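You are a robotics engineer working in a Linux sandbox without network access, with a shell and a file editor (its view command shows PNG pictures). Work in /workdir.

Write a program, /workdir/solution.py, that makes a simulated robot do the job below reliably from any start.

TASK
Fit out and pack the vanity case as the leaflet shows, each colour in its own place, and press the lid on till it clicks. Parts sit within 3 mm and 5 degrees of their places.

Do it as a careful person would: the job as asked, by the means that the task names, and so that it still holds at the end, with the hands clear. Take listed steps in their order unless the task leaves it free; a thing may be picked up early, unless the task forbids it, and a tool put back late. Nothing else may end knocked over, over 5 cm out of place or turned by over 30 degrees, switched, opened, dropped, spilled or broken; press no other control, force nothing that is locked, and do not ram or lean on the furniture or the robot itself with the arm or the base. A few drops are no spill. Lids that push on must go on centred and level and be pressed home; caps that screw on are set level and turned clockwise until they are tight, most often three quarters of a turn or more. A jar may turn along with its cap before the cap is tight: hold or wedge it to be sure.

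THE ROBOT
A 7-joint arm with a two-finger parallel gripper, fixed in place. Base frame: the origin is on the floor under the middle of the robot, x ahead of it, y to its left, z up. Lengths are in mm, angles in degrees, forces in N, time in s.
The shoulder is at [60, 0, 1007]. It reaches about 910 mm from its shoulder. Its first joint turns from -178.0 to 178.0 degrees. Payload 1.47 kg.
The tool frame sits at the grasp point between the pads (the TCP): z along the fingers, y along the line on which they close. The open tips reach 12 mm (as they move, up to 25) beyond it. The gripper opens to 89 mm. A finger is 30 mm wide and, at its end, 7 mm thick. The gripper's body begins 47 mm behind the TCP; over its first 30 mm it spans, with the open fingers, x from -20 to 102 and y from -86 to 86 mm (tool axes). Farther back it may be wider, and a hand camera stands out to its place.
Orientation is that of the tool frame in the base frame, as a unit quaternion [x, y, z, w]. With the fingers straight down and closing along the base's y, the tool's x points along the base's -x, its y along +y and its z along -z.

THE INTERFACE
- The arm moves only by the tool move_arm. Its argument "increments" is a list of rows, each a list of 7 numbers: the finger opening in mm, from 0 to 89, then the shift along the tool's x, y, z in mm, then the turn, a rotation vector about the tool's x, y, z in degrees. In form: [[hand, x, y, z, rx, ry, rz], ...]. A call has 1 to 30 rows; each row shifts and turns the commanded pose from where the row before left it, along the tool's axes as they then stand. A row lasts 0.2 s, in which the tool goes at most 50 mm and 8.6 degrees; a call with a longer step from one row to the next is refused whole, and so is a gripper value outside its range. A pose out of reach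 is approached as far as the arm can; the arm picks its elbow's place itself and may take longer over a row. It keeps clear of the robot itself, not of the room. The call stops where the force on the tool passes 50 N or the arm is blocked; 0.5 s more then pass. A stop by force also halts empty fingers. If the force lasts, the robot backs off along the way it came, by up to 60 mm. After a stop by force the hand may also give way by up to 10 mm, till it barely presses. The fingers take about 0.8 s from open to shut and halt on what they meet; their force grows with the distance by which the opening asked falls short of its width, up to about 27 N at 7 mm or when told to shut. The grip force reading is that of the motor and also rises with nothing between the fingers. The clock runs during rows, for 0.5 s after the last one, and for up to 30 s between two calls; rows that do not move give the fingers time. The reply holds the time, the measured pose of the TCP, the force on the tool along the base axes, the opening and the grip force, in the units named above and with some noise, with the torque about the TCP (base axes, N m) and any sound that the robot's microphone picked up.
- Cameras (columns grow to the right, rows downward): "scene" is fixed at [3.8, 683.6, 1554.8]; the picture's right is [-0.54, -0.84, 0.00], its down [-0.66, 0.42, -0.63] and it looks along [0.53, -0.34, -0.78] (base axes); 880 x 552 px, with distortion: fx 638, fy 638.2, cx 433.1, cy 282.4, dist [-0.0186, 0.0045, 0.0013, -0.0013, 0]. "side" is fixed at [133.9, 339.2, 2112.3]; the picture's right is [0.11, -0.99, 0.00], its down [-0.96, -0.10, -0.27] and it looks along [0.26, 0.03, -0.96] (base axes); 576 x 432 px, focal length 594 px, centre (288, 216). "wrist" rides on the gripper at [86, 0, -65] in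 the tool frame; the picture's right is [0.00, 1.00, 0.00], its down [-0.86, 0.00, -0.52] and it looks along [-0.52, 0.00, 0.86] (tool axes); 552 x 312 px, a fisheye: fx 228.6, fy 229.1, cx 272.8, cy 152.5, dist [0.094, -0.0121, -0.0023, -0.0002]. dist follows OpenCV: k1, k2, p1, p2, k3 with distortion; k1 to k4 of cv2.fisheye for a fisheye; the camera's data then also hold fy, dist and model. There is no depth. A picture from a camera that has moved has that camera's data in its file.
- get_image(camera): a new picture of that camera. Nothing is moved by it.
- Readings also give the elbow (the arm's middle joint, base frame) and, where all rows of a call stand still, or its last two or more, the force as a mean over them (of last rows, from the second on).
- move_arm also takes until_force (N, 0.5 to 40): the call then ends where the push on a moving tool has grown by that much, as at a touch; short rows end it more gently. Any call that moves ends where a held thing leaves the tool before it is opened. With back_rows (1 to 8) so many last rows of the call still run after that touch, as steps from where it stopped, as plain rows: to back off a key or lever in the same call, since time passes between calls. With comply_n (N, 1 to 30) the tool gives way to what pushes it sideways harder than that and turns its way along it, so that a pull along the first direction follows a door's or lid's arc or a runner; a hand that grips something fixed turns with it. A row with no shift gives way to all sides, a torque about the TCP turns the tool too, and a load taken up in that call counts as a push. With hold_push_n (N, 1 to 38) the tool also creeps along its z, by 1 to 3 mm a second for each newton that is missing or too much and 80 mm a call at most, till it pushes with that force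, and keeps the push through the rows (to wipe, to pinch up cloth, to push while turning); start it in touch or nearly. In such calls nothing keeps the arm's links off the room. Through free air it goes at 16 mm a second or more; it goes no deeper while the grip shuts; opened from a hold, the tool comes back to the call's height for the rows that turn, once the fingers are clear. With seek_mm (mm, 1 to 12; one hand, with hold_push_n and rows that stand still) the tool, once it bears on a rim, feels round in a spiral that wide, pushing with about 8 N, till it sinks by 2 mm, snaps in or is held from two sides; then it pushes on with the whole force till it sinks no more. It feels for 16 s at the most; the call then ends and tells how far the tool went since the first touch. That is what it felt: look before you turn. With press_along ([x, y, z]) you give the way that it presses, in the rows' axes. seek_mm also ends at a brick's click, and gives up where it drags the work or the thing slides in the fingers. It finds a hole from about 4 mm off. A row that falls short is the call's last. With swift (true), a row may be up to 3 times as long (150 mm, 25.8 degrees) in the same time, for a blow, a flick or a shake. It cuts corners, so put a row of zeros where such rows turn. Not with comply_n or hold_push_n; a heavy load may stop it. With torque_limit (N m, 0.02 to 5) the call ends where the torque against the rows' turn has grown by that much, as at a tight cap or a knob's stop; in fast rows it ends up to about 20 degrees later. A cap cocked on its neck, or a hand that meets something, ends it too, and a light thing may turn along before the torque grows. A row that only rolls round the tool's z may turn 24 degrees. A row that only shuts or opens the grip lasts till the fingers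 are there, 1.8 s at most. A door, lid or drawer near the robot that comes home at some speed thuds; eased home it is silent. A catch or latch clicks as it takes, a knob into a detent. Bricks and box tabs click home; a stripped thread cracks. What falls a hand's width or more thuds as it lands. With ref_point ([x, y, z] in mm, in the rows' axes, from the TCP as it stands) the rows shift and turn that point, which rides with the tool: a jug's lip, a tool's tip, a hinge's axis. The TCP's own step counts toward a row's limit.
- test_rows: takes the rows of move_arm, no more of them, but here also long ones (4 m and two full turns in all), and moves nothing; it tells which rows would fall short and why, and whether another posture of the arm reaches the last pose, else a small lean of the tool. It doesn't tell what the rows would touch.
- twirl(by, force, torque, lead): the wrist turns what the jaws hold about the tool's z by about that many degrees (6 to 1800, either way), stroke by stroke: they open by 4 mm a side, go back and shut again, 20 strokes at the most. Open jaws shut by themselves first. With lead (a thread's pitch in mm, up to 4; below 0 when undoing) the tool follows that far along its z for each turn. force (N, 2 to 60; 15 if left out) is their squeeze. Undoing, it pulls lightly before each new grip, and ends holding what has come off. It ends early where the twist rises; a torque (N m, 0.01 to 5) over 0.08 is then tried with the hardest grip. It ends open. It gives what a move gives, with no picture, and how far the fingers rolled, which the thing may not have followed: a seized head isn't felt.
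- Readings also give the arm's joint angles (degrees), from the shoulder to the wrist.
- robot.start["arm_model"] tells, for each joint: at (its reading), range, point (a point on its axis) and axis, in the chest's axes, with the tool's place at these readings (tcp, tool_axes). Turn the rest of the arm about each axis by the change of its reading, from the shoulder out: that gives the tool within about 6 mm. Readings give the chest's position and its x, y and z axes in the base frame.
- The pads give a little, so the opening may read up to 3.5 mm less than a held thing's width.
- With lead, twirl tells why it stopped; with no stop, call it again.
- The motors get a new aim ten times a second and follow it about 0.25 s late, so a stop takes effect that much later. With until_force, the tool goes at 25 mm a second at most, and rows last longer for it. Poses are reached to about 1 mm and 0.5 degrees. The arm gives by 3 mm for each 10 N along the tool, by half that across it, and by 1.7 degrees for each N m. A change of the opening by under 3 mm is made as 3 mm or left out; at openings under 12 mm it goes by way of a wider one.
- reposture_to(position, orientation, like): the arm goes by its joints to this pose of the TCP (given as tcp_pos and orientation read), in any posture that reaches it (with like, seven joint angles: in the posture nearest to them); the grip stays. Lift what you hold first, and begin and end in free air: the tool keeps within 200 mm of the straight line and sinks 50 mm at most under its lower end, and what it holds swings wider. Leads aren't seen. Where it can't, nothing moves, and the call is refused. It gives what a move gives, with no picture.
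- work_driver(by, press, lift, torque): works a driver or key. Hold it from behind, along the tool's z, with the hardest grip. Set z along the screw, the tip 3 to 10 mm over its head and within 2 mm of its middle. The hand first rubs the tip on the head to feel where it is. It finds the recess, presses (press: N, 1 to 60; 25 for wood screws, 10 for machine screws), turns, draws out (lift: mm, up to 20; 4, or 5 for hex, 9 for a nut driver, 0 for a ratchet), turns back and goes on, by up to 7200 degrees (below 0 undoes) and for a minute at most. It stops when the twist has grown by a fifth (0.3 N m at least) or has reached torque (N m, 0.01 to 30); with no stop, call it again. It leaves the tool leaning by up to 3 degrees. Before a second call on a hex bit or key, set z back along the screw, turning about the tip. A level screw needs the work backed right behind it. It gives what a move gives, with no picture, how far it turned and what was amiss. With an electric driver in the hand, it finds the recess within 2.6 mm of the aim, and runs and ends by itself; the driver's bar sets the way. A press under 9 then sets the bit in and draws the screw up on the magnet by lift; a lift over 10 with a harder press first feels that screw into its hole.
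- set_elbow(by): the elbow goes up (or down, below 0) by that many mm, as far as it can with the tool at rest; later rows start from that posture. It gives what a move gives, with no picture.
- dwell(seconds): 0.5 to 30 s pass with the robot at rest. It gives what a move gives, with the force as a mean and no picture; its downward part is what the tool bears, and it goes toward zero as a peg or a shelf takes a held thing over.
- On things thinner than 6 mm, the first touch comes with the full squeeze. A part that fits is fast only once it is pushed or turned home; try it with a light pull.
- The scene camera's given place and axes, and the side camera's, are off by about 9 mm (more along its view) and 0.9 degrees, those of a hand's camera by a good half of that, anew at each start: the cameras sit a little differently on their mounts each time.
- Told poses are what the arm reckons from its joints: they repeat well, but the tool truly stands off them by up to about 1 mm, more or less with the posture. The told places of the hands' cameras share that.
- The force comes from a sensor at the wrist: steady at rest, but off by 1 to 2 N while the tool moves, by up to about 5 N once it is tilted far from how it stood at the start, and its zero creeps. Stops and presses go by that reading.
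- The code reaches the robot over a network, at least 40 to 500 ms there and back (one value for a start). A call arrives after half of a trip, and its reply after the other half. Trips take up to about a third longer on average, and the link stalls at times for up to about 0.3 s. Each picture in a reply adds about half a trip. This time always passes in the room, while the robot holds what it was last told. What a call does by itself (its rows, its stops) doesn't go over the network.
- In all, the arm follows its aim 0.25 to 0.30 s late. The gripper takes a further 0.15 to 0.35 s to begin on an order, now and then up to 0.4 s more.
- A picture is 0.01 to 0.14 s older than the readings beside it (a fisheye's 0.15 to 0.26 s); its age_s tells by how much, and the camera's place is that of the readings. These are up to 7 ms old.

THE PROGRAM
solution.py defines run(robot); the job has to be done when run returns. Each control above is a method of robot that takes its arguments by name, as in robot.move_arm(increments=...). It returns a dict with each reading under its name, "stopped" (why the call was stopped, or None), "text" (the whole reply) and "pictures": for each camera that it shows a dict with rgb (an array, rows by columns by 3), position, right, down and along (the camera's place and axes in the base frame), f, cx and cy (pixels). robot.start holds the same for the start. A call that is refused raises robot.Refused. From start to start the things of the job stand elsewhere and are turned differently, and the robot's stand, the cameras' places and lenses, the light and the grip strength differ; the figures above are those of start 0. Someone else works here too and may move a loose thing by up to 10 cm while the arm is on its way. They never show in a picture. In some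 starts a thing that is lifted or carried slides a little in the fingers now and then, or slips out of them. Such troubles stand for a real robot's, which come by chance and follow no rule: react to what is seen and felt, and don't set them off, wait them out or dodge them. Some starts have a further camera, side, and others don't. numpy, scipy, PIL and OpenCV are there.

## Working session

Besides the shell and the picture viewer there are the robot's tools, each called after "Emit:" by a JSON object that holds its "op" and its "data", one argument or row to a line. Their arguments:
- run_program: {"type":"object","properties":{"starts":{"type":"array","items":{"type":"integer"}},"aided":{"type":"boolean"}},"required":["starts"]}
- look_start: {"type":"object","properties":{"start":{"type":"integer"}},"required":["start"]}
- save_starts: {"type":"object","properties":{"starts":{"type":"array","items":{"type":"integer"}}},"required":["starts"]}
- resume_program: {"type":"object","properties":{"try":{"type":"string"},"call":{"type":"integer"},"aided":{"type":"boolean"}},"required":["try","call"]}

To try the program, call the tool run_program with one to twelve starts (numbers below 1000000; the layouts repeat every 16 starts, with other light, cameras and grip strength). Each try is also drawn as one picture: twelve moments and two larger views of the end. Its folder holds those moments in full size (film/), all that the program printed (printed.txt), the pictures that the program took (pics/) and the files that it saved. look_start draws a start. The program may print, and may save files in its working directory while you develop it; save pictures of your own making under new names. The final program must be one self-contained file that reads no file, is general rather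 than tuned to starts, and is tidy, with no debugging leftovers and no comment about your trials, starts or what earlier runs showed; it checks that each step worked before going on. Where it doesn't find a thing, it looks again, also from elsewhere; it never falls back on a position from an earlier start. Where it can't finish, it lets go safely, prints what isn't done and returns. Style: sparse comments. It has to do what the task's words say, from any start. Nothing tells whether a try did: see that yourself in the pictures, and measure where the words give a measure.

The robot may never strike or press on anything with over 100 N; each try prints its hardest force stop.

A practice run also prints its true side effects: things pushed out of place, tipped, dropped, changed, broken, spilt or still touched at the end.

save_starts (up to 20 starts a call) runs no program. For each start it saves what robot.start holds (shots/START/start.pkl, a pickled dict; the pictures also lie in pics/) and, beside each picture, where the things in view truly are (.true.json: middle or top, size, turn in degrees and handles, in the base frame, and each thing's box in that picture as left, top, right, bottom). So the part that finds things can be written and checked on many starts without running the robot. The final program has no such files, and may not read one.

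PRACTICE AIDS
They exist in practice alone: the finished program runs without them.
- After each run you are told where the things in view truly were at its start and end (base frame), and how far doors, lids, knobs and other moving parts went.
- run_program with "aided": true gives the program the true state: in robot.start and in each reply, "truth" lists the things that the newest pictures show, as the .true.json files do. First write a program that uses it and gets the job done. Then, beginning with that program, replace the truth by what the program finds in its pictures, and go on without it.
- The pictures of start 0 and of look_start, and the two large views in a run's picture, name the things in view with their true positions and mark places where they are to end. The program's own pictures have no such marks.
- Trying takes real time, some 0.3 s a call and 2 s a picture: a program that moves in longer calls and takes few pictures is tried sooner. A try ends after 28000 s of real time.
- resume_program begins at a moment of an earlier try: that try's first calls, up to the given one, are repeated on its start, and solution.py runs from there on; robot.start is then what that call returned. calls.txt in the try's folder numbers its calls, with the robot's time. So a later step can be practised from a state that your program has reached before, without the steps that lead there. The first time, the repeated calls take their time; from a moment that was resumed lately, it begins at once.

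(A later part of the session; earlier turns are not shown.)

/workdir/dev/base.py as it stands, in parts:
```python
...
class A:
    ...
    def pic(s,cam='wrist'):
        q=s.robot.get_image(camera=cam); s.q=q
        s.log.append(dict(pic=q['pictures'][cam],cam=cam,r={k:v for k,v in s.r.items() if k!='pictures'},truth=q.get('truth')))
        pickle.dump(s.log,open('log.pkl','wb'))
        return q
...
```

View /workdir/v/a.png

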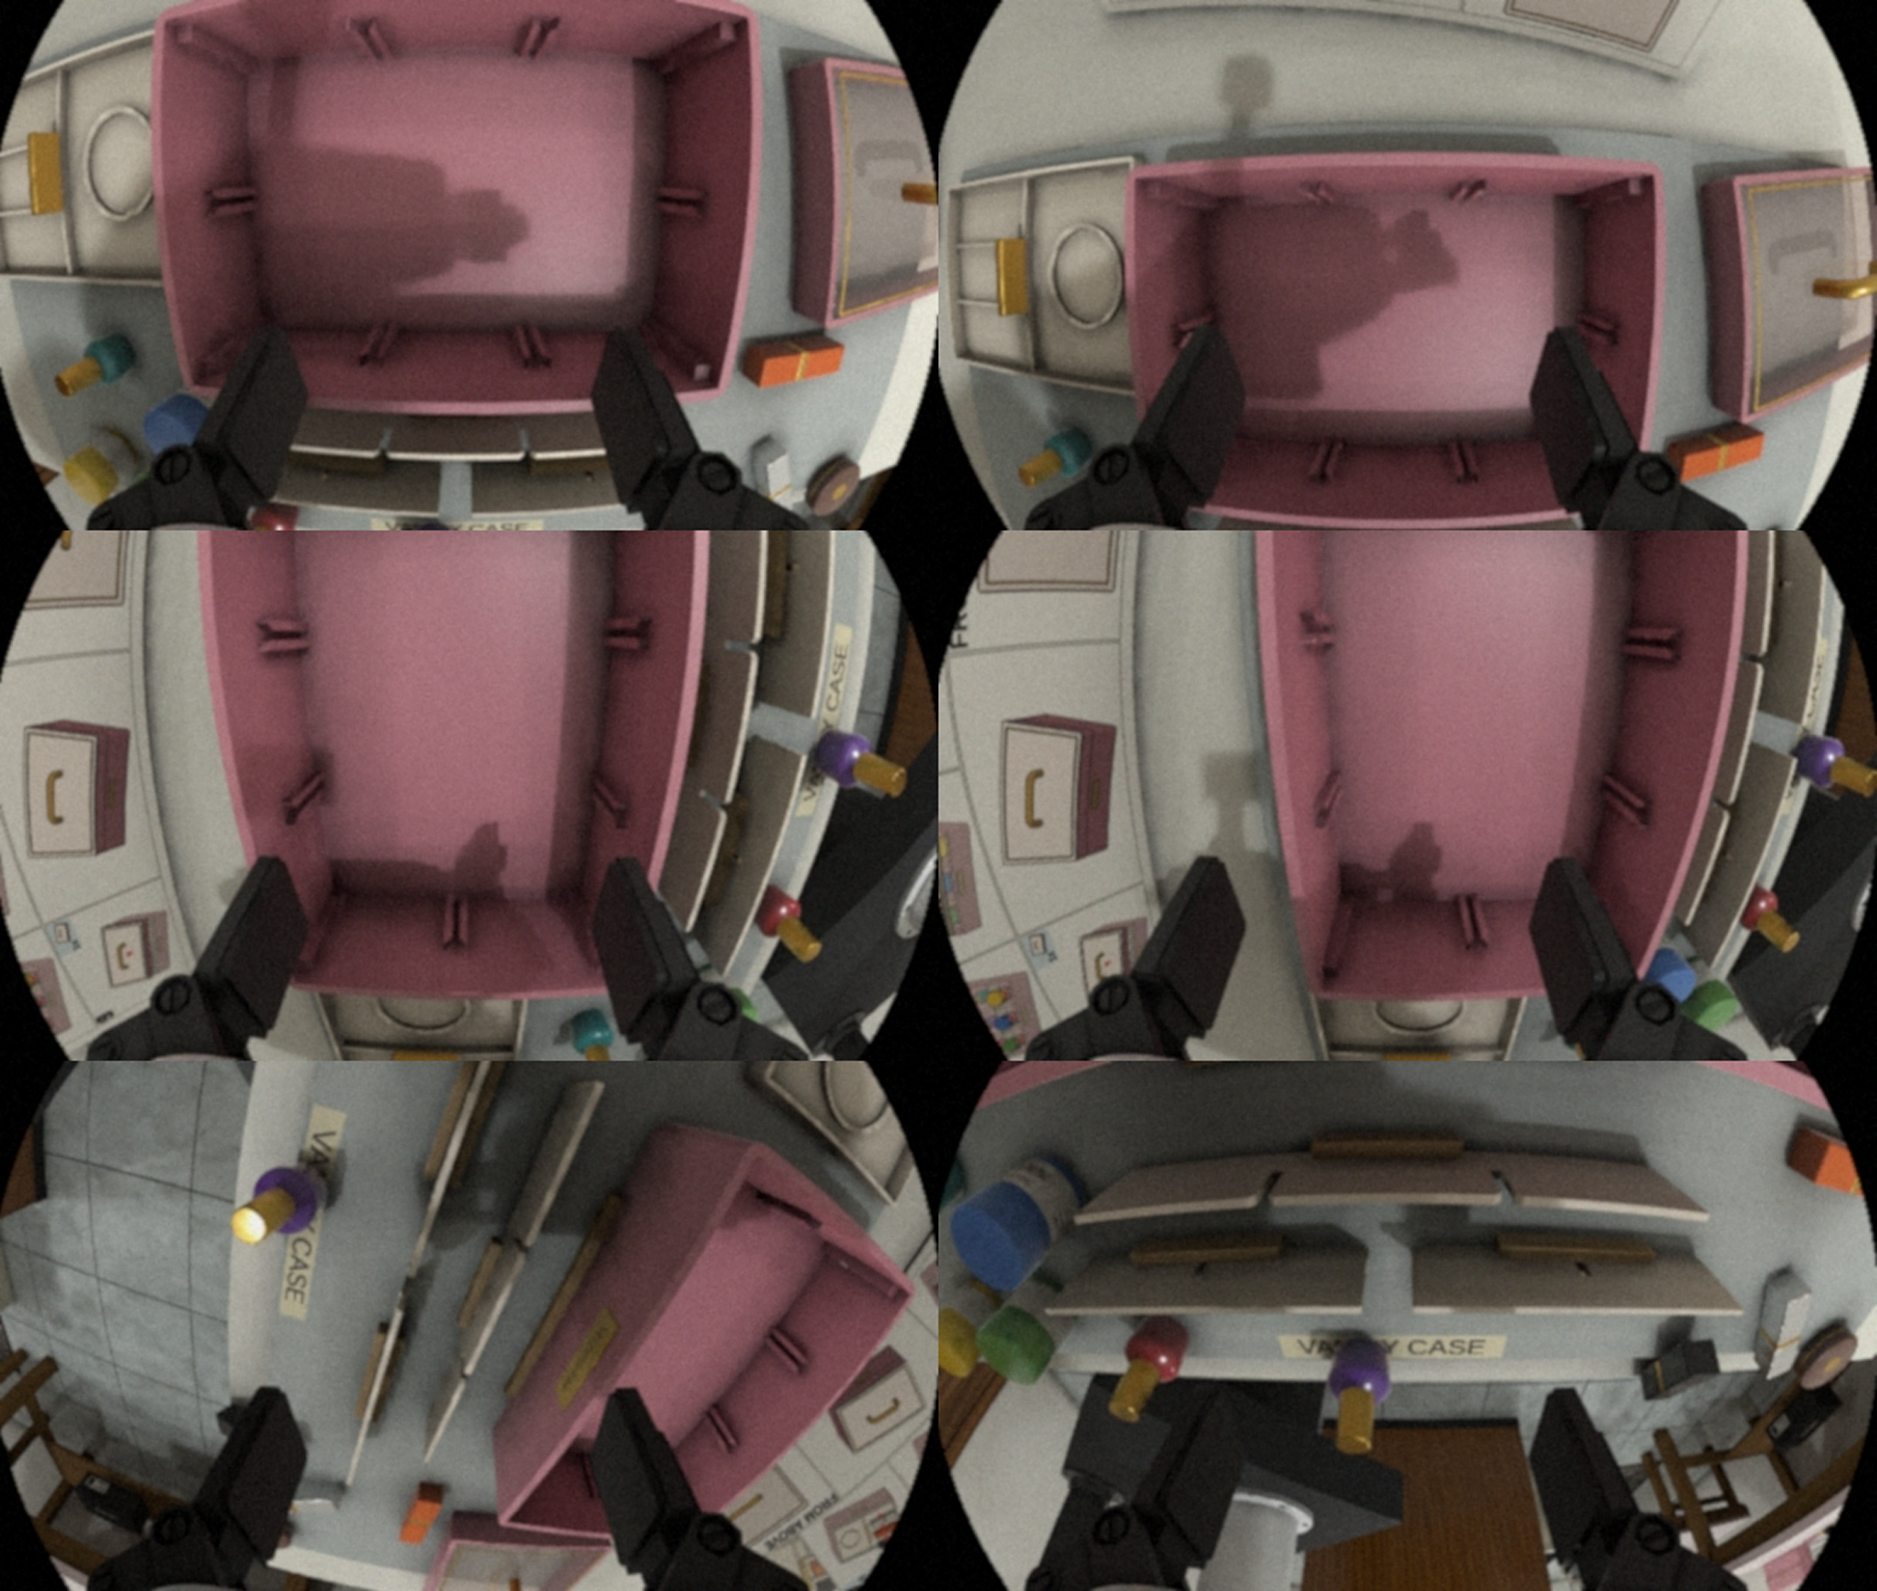

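```bash
cd /workdir; cat > dev/cam.py <<'E'
import numpy as np, cv2, pickle
from scipy.spatial.transform import Rotation as Rot
from scipy.optimize import least_squares
from scipy.ndimage import map_coordinates
def rotv(v): return cv2.Rodrigues(np.asarray(v,float))[0]
def rz(a):
    c,s=np.cos(np.radians(a)),np.sin(np.radians(a)); return np.array([[c,-s,0],[s,c,0],[0,0,1.]])
class View:
    def __init__(s,pic):
        s.rgb=pic['rgb']; s.p0=np.array(pic['position'],float)
        R=np.column_stack([pic['right'],pic['down'],pic['along']]); u,_,vt=np.linalg.svd(R); s.R0=u@vt
        s.f=np.array([pic['f'],pic.get('fy',pic['f'])]); s.c=np.array([pic['cx'],pic['cy']]); s.k=np.array(pic.get('dist',np.zeros(5))); s.fish=pic.get('model')=='fisheye'
        s.set(np.zeros(6))
        s.im=cv2.GaussianBlur(s.rgb.astype(np.float32),(0,0),0.6)
    def set(s,h):
        s.p=s.p0+s.R0@h[:3]; s.R=s.R0@rotv(np.radians(h[3:6]))
    def proj(s,P):
        q=(P-s.p)@s.R
        if s.fish:
            r=np.hypot(q[...,0],q[...,1])+1e-9; t=np.arctan2(r,q[...,2]); t2=t*t; k=s.k
            d=t*(1+t2*(k[0]+t2*(k[1]+t2*(k[2]+t2*k[3]))))/r
            return q[...,:2]*d[...,None]*s.f+s.c
        x=q[...,0]/q[...,2]; y=q[...,1]/q[...,2]; r2=x*x+y*y; k=s.k; d=1+r2*(k[0]+r2*(k[1]+r2*k[4]))
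        return np.stack([x*d+2*k[2]*x*y+k[3]*(r2+2*x*x),y*d+k[2]*(r2+2*y*y)+2*k[3]*x*y],-1)*s.f+s.c
    def ray(s,uv):
        m=(np.asarray(uv,float)-s.c)/s.f; d=np.linalg.norm(m,axis=-1)+1e-9; t=d.copy(); k=s.k
        for _ in range(12):
            t2=t*t; t=d/(1+t2*(k[0]+t2*(k[1]+t2*(k[2]+t2*k[3]))))
        return np.concatenate([m*(np.sin(t)/d)[...,None],np.cos(t)[...,None]],-1)@s.R.T
    def rect(s,O,A,B,ra,rb,res=5,gain=1):
        a=np.arange(ra[0],ra[1],1/res); b=np.arange(rb[1],rb[0],-1/res)
        P=O+a[None,:,None]*A+b[:,None,None]*B
        uv=s.proj(P).astype(np.float32)
        return np.clip(cv2.remap(s.rgb,uv[...,0],uv[...,1],cv2.INTER_CUBIC)*float(gain),0,255).astype(np.uint8)
def grid(im,ra,rb,res,step=10):
    im=im.copy()
    for a in range(int(np.ceil(ra[0]/step)*step),int(ra[1]),step):
        x=int(round((a-ra[0])*res)); cv2.line(im,(x,0),(x,8),(0,255,0)); cv2.putText(im,str(a),(x-10,20),0,0.35,(0,255,0))
        for b in range(int(np.ceil(rb[0]/step)*step),int(rb[1]),step):
            y=int(round((rb[1]-b)*res)); cv2.drawMarker(im,(x,y),(0,255,0),cv2.MARKER_CROSS,5)
    for b in range(int(np.ceil(rb[0]/step)*step),int(rb[1]),step):
        y=int(round((rb[1]-b)*res)); cv2.putText(im,str(b),(2,y+4),0,0.35,(0,255,0))
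    return im
def save(f,im): cv2.imwrite(f,im[...,::-1])
E
cat > dev/ba1.py <<'E'
import sys; sys.path.insert(0,'dev')
from cam import *
log=pickle.load(open('runs/004_start5/log.pkl','rb'))
views=[View(l['pic']) for l in log if l['cam']=='wrist']
def rectpts(a,b,z,step=6):
    P=[];T=[];N=[]
    for sx in (-1,1):
        for y in np.arange(-b+6,b-5,step): P.append([sx*a,y,z]);T.append([0,1,0]);N.append([sx,0,0])
        for x in np.arange(-a+6,a-5,step): P.append([x,sx*b,z]);T.append([1,0,0]);N.append([0,sx,0])
    return np.array(P,float),np.array(T,float),np.array(N,float)
Po,To,No=rectpts(110,75,70); Pi,Ti,Ni=rectpts(106,71,70)
def model(x):
    R=rz(x[9]); O=x[6:9]
    P=np.vstack([Po+No*x[10],Pi+Ni*x[11]])
    return P@R.T+O, np.vstack([To,Ti])@R.T, np.vstack([No,-Ni])@R.T
def setv(v,x):
    v.set(x[:6])
    if not hasattr(v,'f0'): v.f0=v.f.copy(); v.c0=v.c.copy()
    v.f=v.f0*(1+x[12]/100); v.c=v.c0+x[13:15]
def measure(v,x,rng):
    P,T,N=model(x); uv=v.proj(P); t=v.proj(P+T)-uv; t/=np.linalg.norm(t,axis=1)[:,None]
    n=np.stack([-t[:,1],t[:,0]],1); n*=np.sign(((v.proj(P+N)-uv)*n).sum(1))[:,None]
    s=np.arange(-rng-1,rng+1.01,0.25)
    g=v.im[...,0]-0.5*v.im[...,1]
    pr=0
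    for o in (-1.5,0,1.5):
        q=uv[:,None]+s[None,:,None]*n[:,None]+o*t[:,None]; pr=pr+map_coordinates(g,[q[...,1],q[...,0]],order=1)/3
    d=pr[:,:-4]-pr[:,4:]; ss=s[2:-2]
    k=np.clip(d.argmax(1),2,d.shape[1]-3); i=np.arange(len(k)); a,b,c=d[i,k-2],d[i,k],d[i,k+2]
    off=ss[k]+np.clip(0.5*(a-c)/(a-2*b+c-1e-6),-1,1)*0.5
    dark=cv2.dilate((v.im.max(2)<45).astype(np.uint8),np.ones((7,7)))
    ok=(uv[:,0]>5)&(uv[:,0]<546)&(uv[:,1]>5)&(uv[:,1]<306)&(b>4)&(map_coordinates(dark,[uv[:,1],uv[:,0]],order=0)==0)
    return np.where(ok)[0],(uv+off[:,None]*n)[ok],n[ok]
x=np.array([0,0,0,0,0,0,528,245,758,-45,0,0,0,0,0.])
use=views[:13]
free=np.array([0,1,2,3,4,5,6,7,9])
for it,rng in enumerate([10,10,6,4,3,2,2,2,2,2]):
    if it==6: free=np.array([0,1,2,3,4,5,6,7,9,10,11])
    if it==8: free=np.array([0,1,2,3,4,5,6,7,8,9,10,11,12,13,14])
    for v in use: setv(v,x)
    M=[measure(v,x,rng) for v in use]
    def res(y,sep=False):
        z=x.copy(); z[free]=y; P,_,_=model(z); r=[]
        for v,(i,q,n) in zip(use,M):
            setv(v,z); r.append(((v.proj(P[i])-q)*n).sum(1))
        return r if sep else np.concatenate(r)
    s=least_squares(res,x[free],loss='cauchy',f_scale=max(0.3,rng/4)); x[free]=s.x
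    print(rng,x.round(2),np.median(abs(s.fun)).round(3),len(s.fun))
    if it==7: np.save('dev/x004.npy',x); print([np.median(abs(r)).round(2) for r in res(s.x,True)])
E
python3 dev/ba1.py
```

```text
10 [ 5.9000e+00  2.8800e+00 -7.0000e-02 -6.5000e-01 -3.1000e-01  5.0000e-02
  5.2837e+02  2.4436e+02  7.5800e+02 -4.5070e+01  0.0000e+00  0.0000e+00
  0.0000e+00  0.0000e+00  0.0000e+00] 0.732 1603
10 [ 6.0100e+00  2.9700e+00 -2.2000e-01 -6.2000e-01 -2.8000e-01  6.0000e-02
  5.2855e+02  2.4414e+02  7.5800e+02 -4.5060e+01  0.0000e+00  0.0000e+00
  0.0000e+00  0.0000e+00  0.0000e+00] 0.685 1666
6 [ 6.1700e+00  3.0200e+00 -2.4000e-01 -6.1000e-01 -3.3000e-01  7.0000e-02
  5.2854e+02  2.4412e+02  7.5800e+02 -4.5090e+01  0.0000e+00  0.0000e+00
  0.0000e+00  0.0000e+00  0.0000e+00] 0.67 1638
4 [ 6.2600e+00  3.1000e+00 -2.4000e-01 -6.0000e-01 -3.4000e-01  6.0000e-02
  5.2853e+02  2.4410e+02  7.5800e+02 -4.5090e+01  0.0000e+00  0.0000e+00
  0.0000e+00  0.0000e+00  0.0000e+00] 0.648 1625
3 [ 6.3500e+00  3.1400e+00 -2.4000e-01 -5.9000e-01 -3.6000e-01  6.0000e-02
  5.2852e+02  2.4409e+02  7.5800e+02 -4.5100e+01  0.0000e+00  0.0000e+00
  0.0000e+00  0.0000e+00  0.0000e+00] 0.647 1618
2 [ 6.4800e+00  3.1700e+00 -2.6000e-01 -6.1000e-01 -3.8000e-01  4.0000e-02
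  5.2848e+02  2.4413e+02  7.5800e+02 -4.5080e+01  0.0000e+00  0.0000e+00
  0.0000e+00  0.0000e+00  0.0000e+00] 0.634 1612
2 [ 6.0100e+00  3.3000e+00  8.3000e-01 -5.6000e-01 -2.7000e-01  5.0000e-02
  5.2861e+02  2.4404e+02  7.5800e+02 -4.5110e+01 -2.1000e-01 -1.2000e+00
  0.0000e+00  0.0000e+00  0.0000e+00] 0.232 1617
2 [ 6.0200e+00  3.2700e+00  8.4000e-01 -5.6000e-01 -2.7000e-01  6.0000e-02
  5.2863e+02  2.4405e+02  7.5800e+02 -4.5110e+01 -2.2000e-01 -1.2000e+00
  0.0000e+00  0.0000e+00  0.0000e+00] 0.229 1595
[np.float64(0.21), np.float64(0.13), np.float64(0.19), np.float64(0.52), np.float64(0.19), np.float64(0.21), np.float64(0.23), np.float64(0.46), np.float64(0.14), np.float64(0.41), np.float64(0.2), np.float64(0.18), np.float64(0.23)]
2 [ 5.9200e+00  2.5900e+00  2.1800e+00 -4.1000e-01 -3.2000e-01  4.0000e-02
  5.2864e+02  2.4408e+02  7.5650e+02 -4.5090e+01 -1.0000e-02 -1.0100e+00
 -1.1000e-01 -3.3000e-01 -8.8000e-01] 0.196 1596
2 [ 5.9400e+00  2.5200e+00  2.2000e+00 -3.9000e-01 -3.2000e-01  4.0000e-02
  5.2863e+02  2.4409e+02  7.5644e+02 -4.5090e+01  1.0000e-02 -1.0000e+00
 -1.0000e-01 -2.6000e-01 -1.0200e+00] 0.193 1599
```

```bash
cd /workdir; cat > dev/r1.py <<'E'
import sys; sys.path.insert(0,'dev')
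from cam import *
log=pickle.load(open('runs/004_start5/log.pkl','rb'))
views=[View(l['pic']) for l in log if l['cam']=='wrist']
x=np.array([6.0,3.0,1.2,-.5,-.3,.05,528.6,244.05,757.6,-45.09])
for v in views: v.set(x[:6])
B=rz(x[9]); O=x[6:9]; U,V,Z=B.T
def R(i,o,a,b,ra,rb,res=6,gain=1.6): return grid(views[i].rect(O+B@o,a,b,ra,rb,res,gain),ra,rb,res)
if __name__=='__main__':
    for i,v in enumerate(views): print(i,(B.T@(v.p-O)).round(),end='; ')
    save('v/a.png',np.vstack([R(15,[0,-121.5,0],U,Z,(-150,150),(-5,48)),R(15,[0,-158.5,0],U,Z,(-150,150),(-5,48)),R(16,[0,-158.5,0],U,Z,(-150,150),(-5,48)),R(17,[0,-118.5,0],U,Z,(-150,150),(-5,48))]))
    save('v/b.png',np.vstack([R(3,[0,-68,0],U,Z,(-120,120),(-5,75),7,2),R(8,[0,-68,0],U,Z,(-120,120),(-5,75),7,2),R(7,[-103,0,0],V,Z,(-120,120),(-5,75),7,2)]))
E
python3 dev/r1.py
```

```text
0 [  5. -17. 316.]; 1 [  5.  24. 186.]; 2 [  4.   7. 191.]; 3 [  5.  40. 208.]; 4 [ 65.  57. 200.]; 5 [-55.  56. 200.]; 6 [ 69.  -6. 199.]; 7 [ 30.  -6. 180.]; 8 [ 30.  34. 179.]; 9 [  5.  83. 186.]; 10 [-71.   6. 199.]; 11 [-32.   6. 179.]; 12 [-32. -34. 179.]; 13 [ -84. -134.  185.]; 14 [ -81. -162.  185.]; 15 [  5. -76. 140.]; 16 [ -73. -106.  135.]; 17 [  5. -66. 136.]; 18 [-246.   53.  165.]; 19 [-245.   35.  160.]; 20 [-181.   19.  160.]; 21 [-245.  108.  145.]; 22 [-322.   30.  159.]; 23 [-245.  -17.  165.]; 24 [-195.  -87.  165.]; 25 [  5. -86. 216.]; 26 [ 225. -105.  146.]; 27 [ 325. -114.  126.]; 28 [315.  38. 201.]; 29 [364.  17. 202.]; 30 [314.  38. 291.]; 
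```

View /workdir/v/a.png

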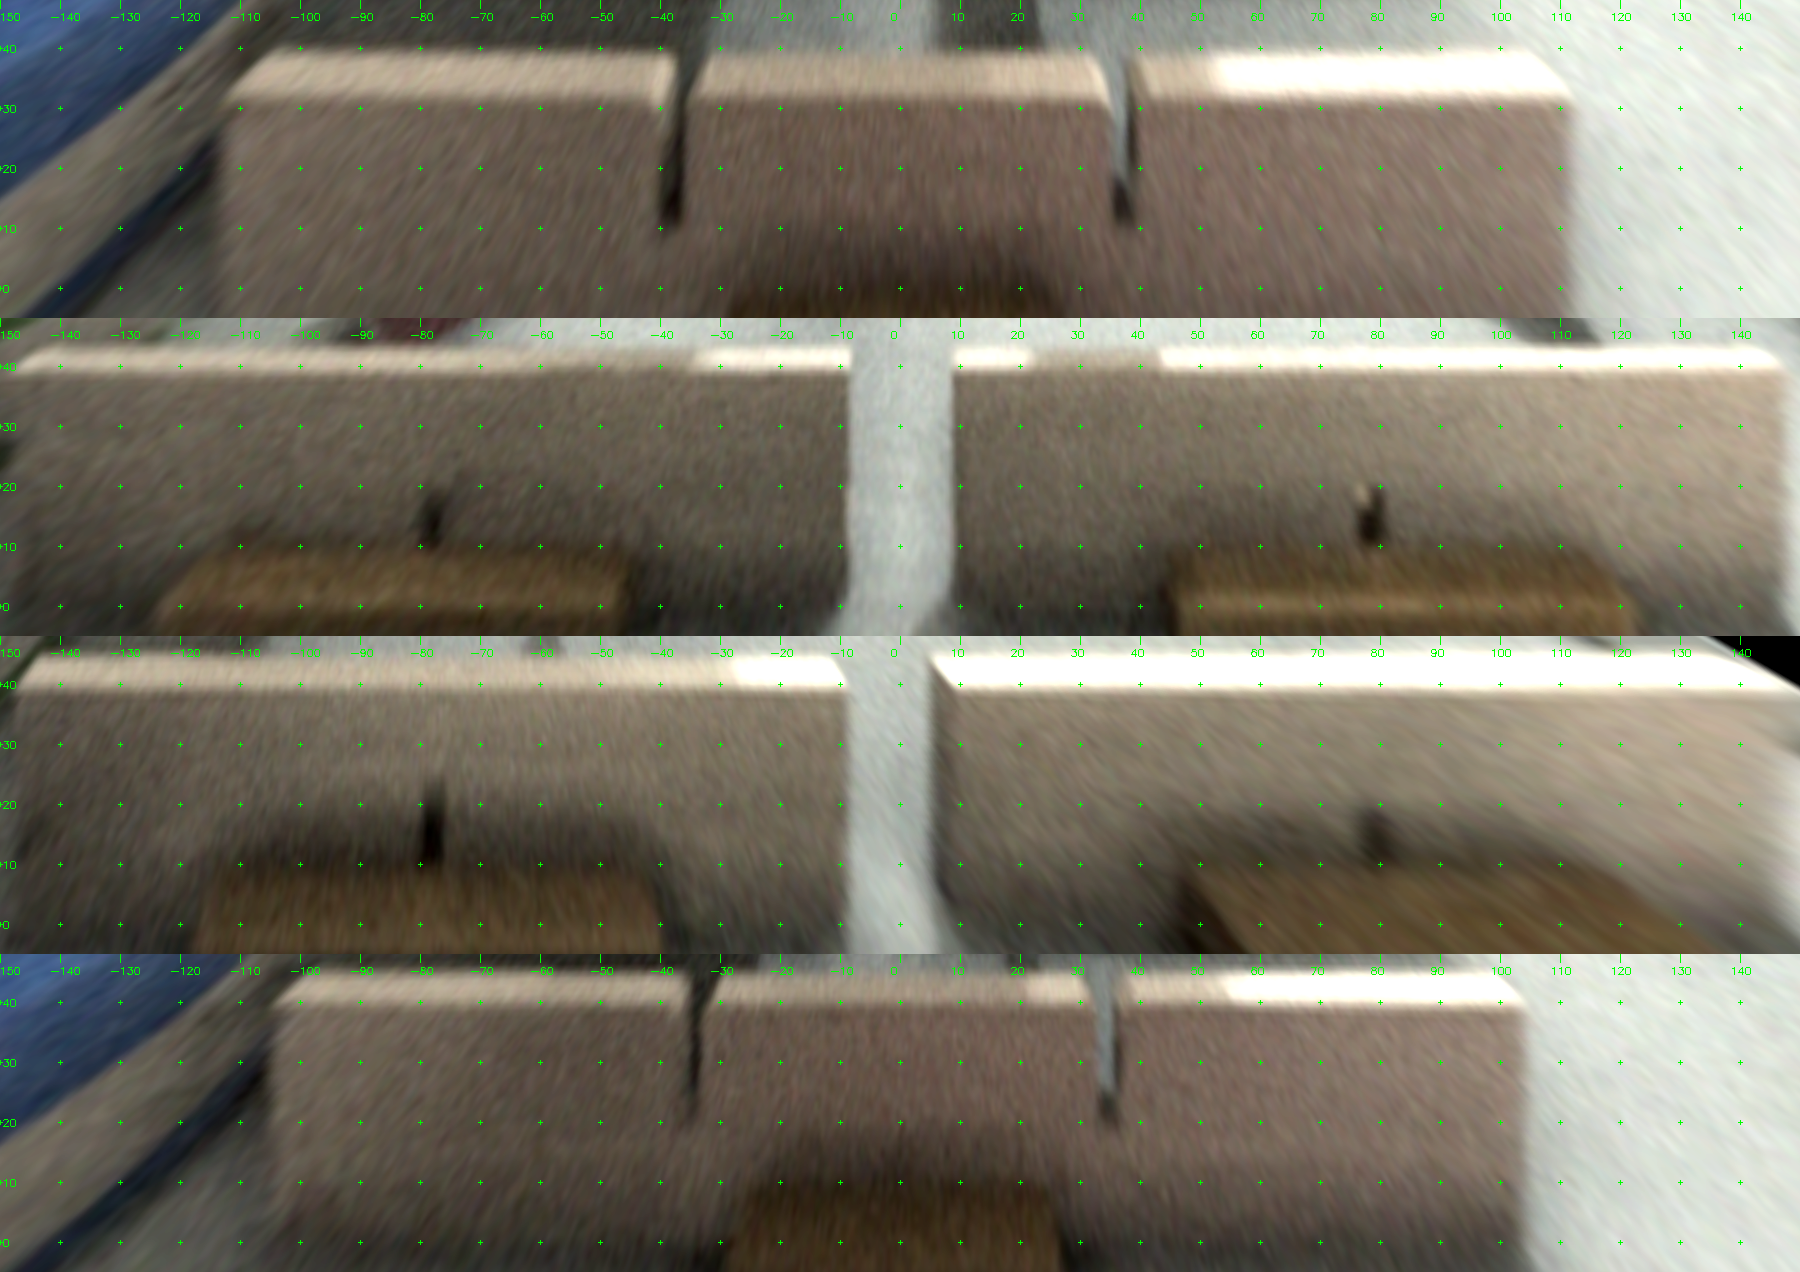

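View /workdir/v/b.png

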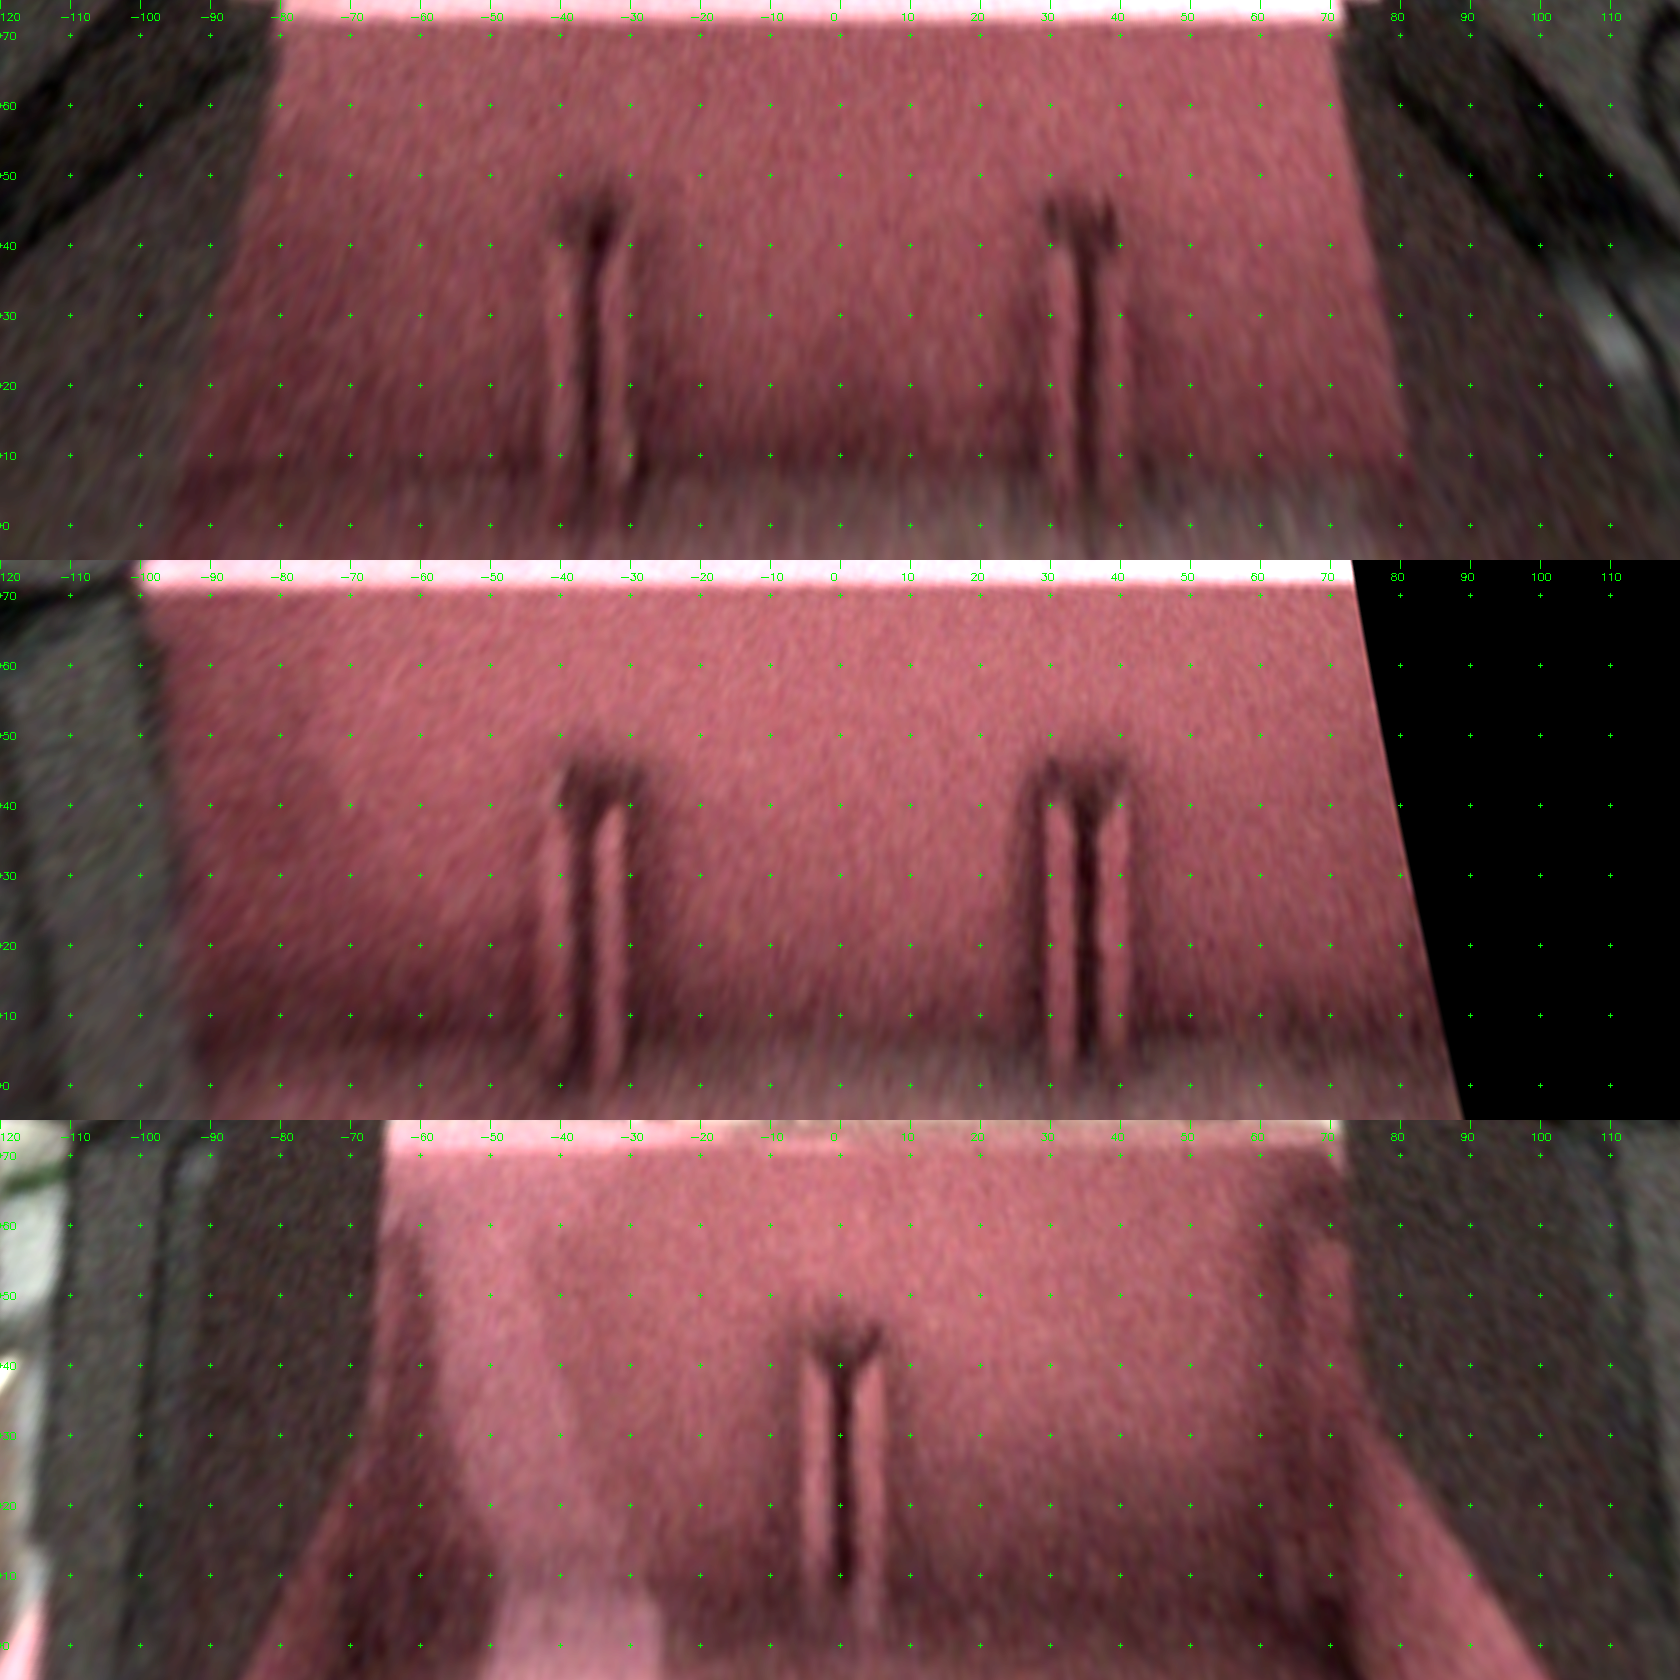

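```bash
cd /workdir; cat > dev/r2.py <<'E'
import sys; sys.path.insert(0,'dev')
from r1 import *
t=[-252,24.5,0]
a=np.hstack([R(18,np.add(t,[0,0,16]),U,V,(-115,115),(-80,80),4,1.3),R(19,np.add(t,[0,0,16]),U,V,(-115,115),(-80,80),4,1.3)])
b=np.hstack([R(20,np.add(t,[0,0,16]),U,V,(-115,115),(-80,80),4,1.3),R(22,np.add(t,[0,0,16]),U,V,(-115,115),(-80,80),4,1.3)])
save('v/a.png',np.vstack([a,b]))
ims=[cv2.resize(views[i].rgb,None,fx=1.7,fy=1.7,interpolation=cv2.INTER_CUBIC) for i in (23,24,26,27,28,29)]
save('v/b.png',np.vstack([np.hstack(ims[i:i+2]) for i in (0,2,4)]))
E
python3 dev/r2.py
```

```text
(no output)
```

View /workdir/v/a.png

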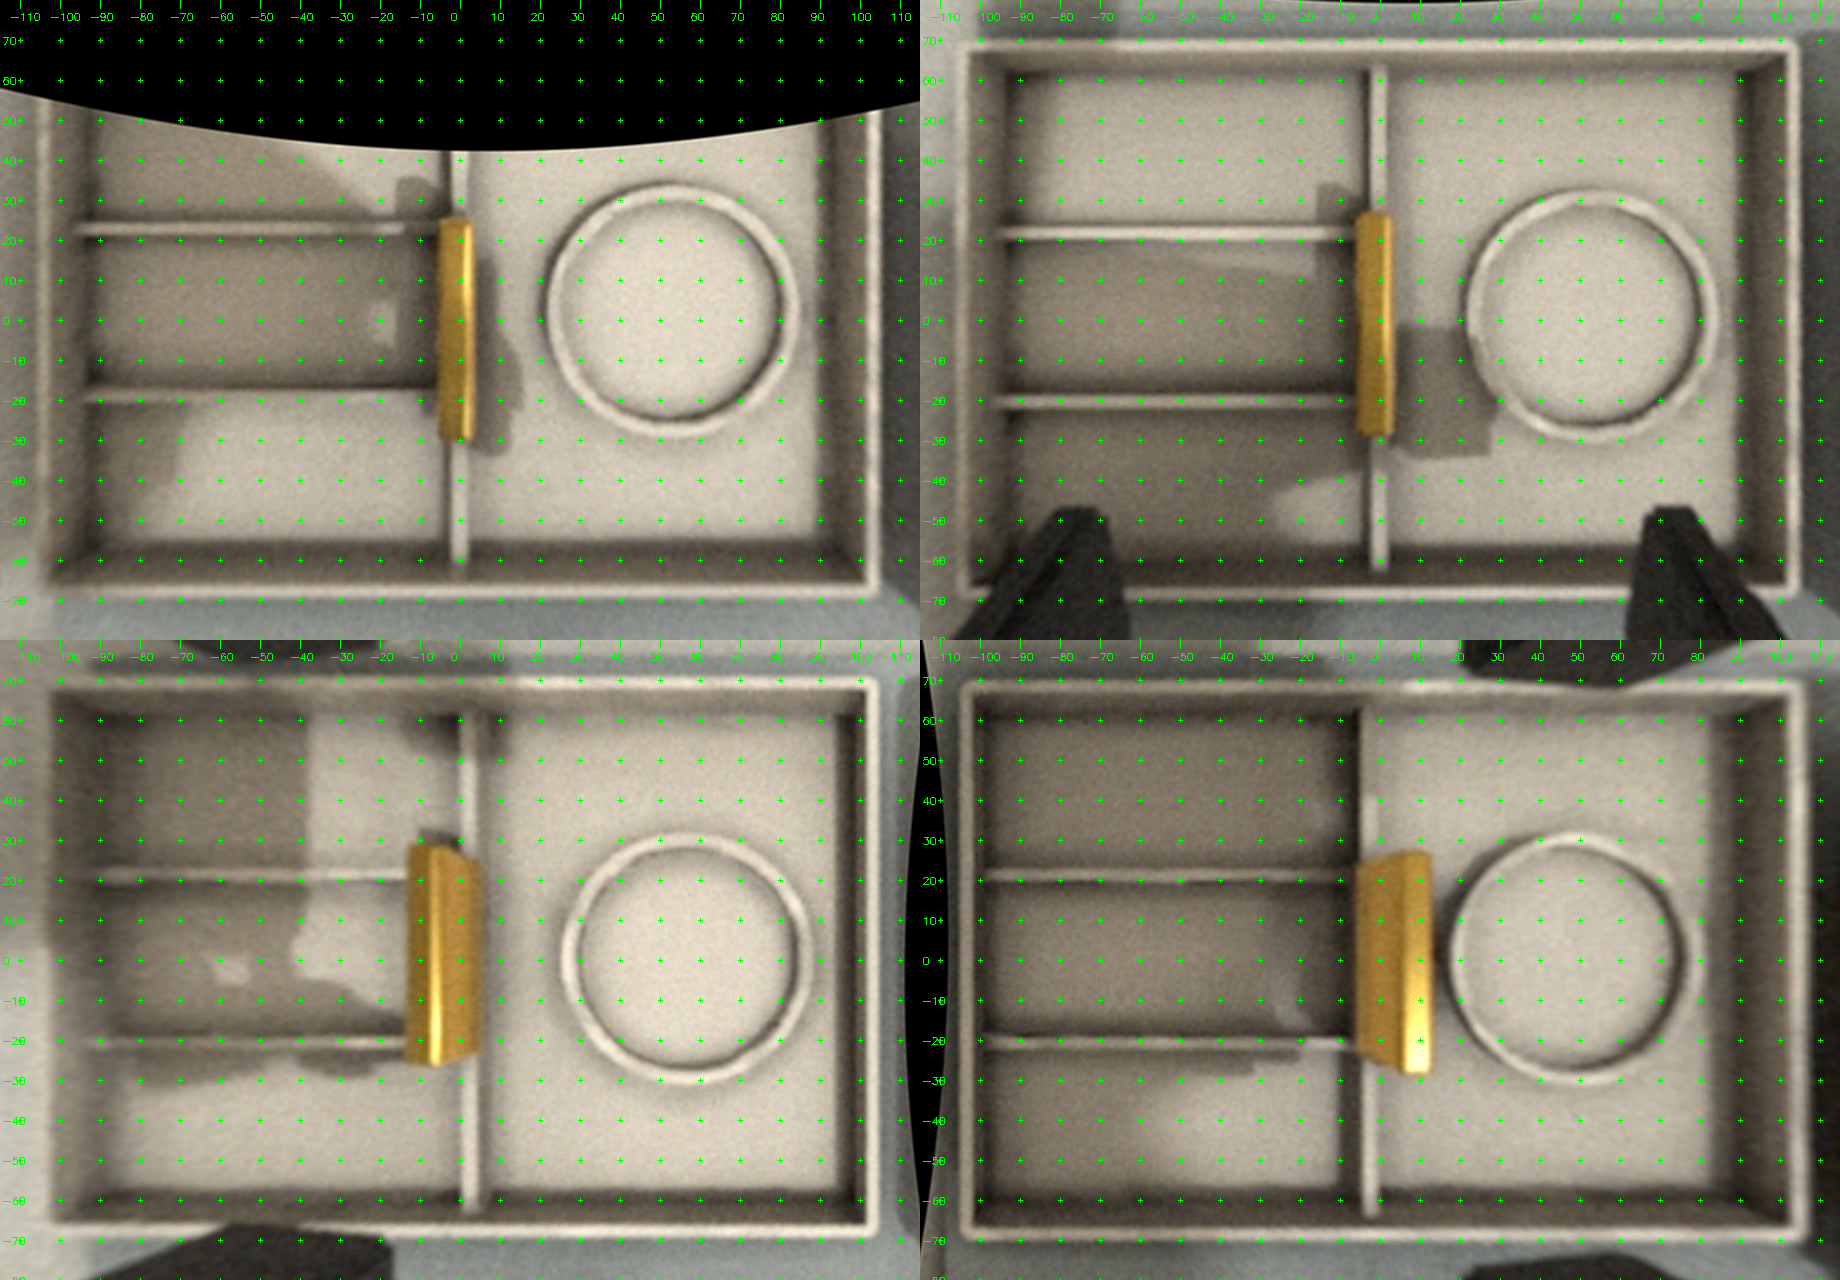

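View /workdir/v/b.png

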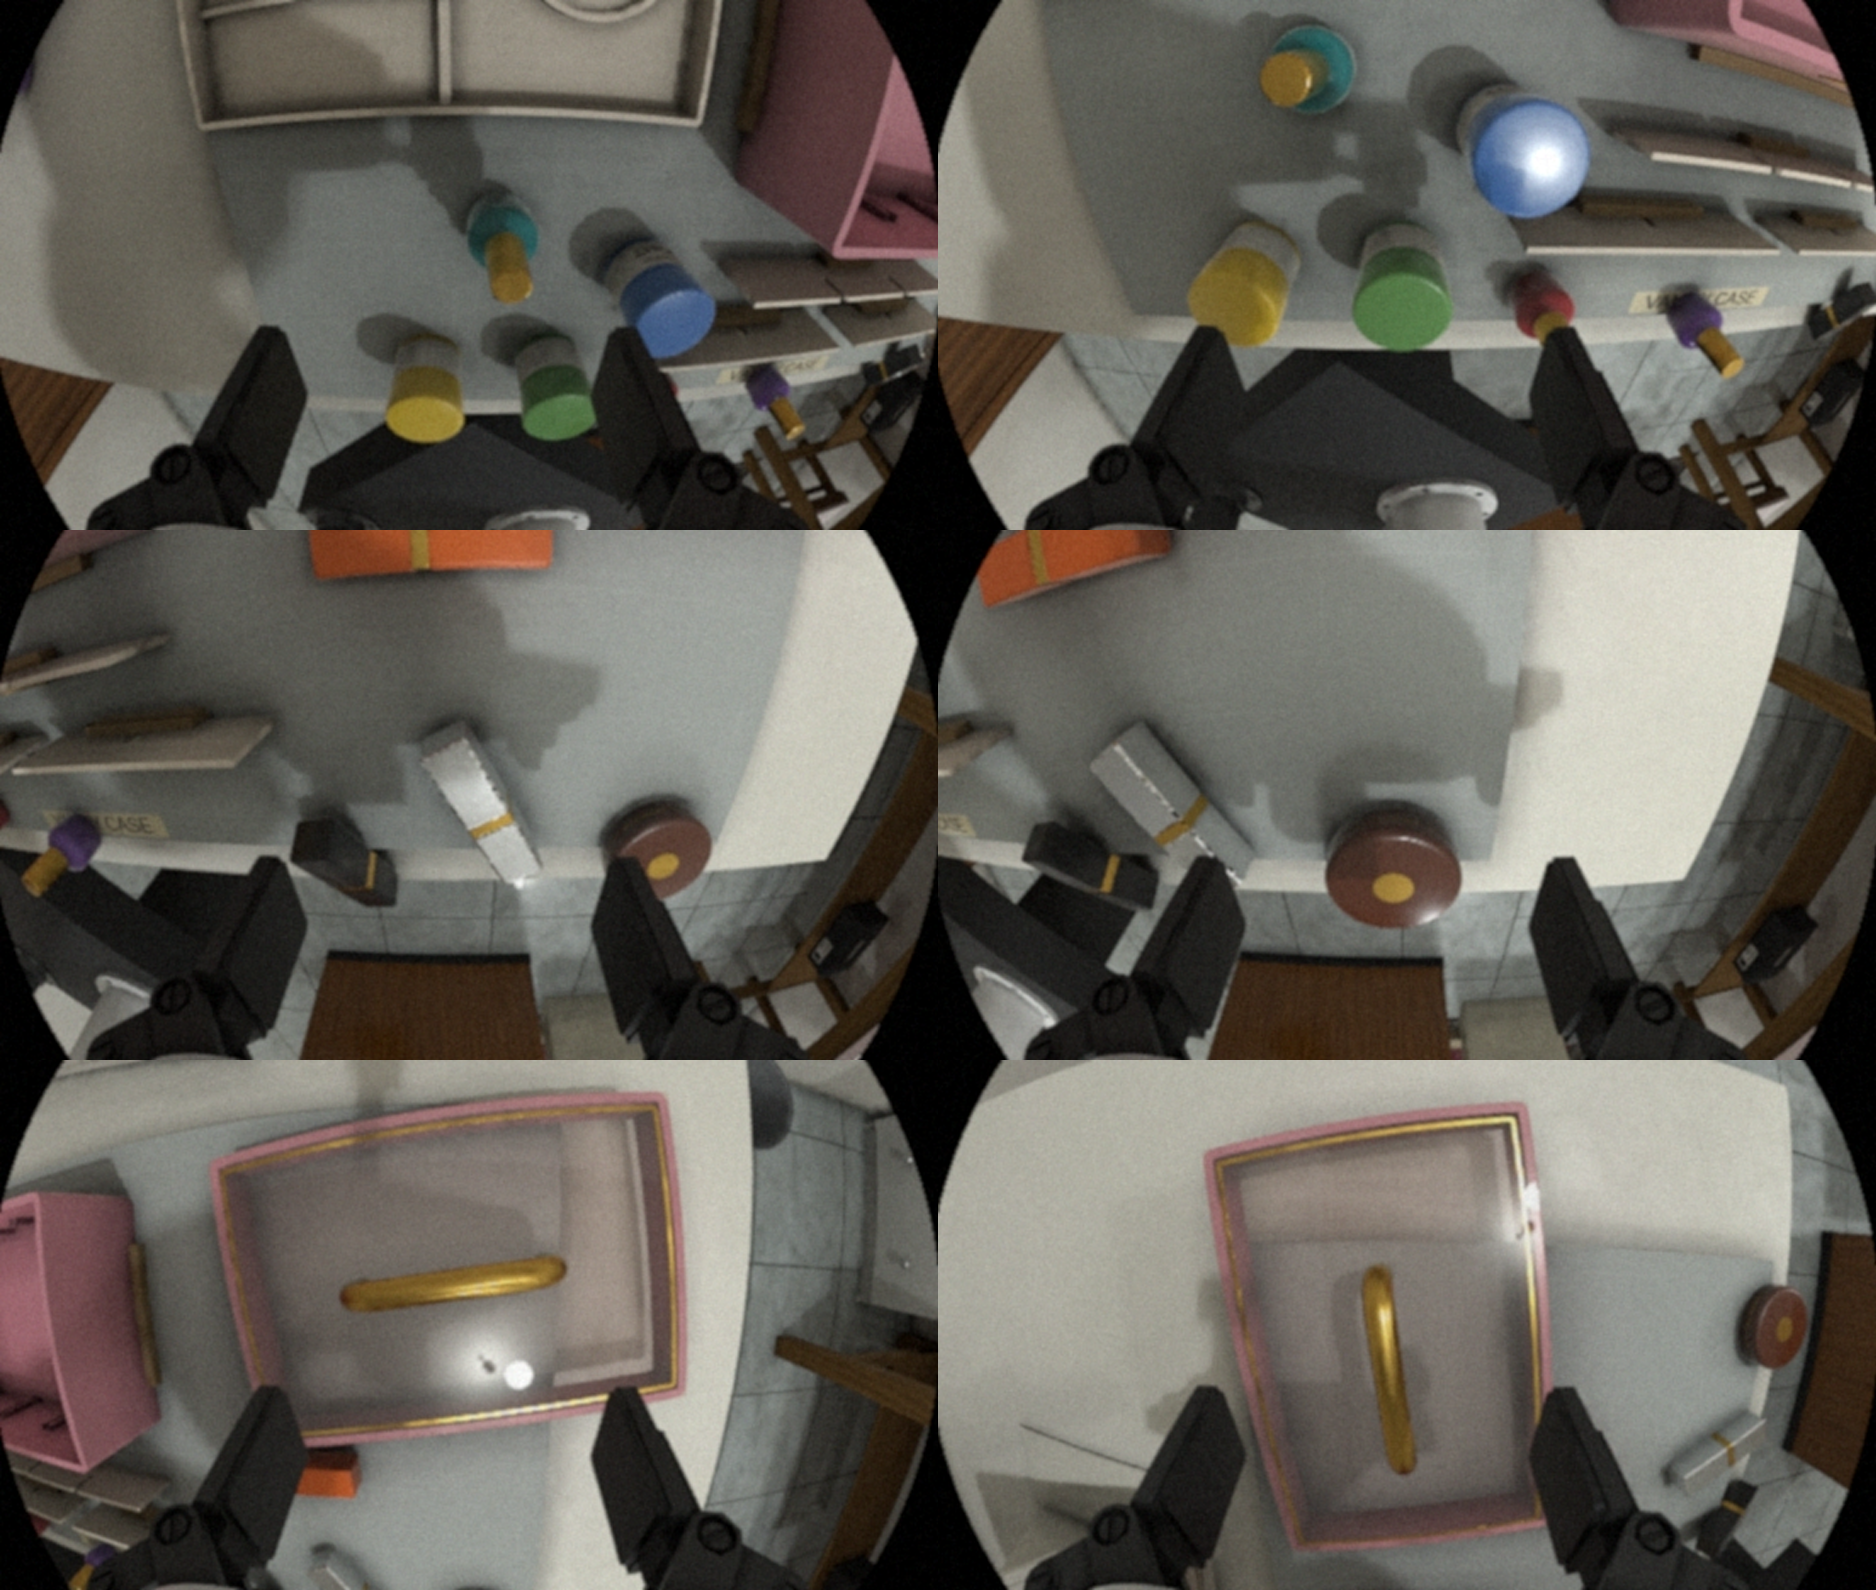

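```bash
cd /workdir; cat > dev/r3.py <<'E'
import sys; sys.path.insert(0,'dev')
from cam import *
import json
def pinray(v,uv):
    m=(np.array(uv,float)-v.c)/v.f
    d=v.R@np.array([m[0],m[1],1]); return d/np.linalg.norm(d)
pts={0:dict(LD=(549,336),c=[(0,243),(204,61),(313,210),(175,394)]),14:dict(LD=(407,266),c=[(472,65),(680,127),(604,313),(410,236)]),8:dict(LD=(549,266),c=[(116,216),(268,35),(359,160),(252,330)]),12:dict(LD=(584,230),c=[(554,77),(723,182),(641,315),(496,215)]),1:dict(LD=(513,301),c=[(121,143),(350,81),(416,222),(205,329)])}
B=rz(-45)
for k in range(4):
    A=np.zeros((3,3)); b=np.zeros(3)
    for s,d in pts.items():
        v=View(pickle.load(open(f'shots/{s}/start.pkl','rb'))['pictures']['scene'])
        O=np.array([*d['LD'],758])+B@[0,120,0]
        r=B.T@pinray(v,d['c'][k]); p=B.T@(v.p-O); M=np.eye(3)-np.outer(r,r); A+=M; b+=M@p
    print(np.linalg.solve(A,b).round())
E
python3 dev/r3.py
```

```text
[-246.  339.  248.]
[179. 318. 243.]
[174. 177. -25.]
[-253.  208.  -47.]
```

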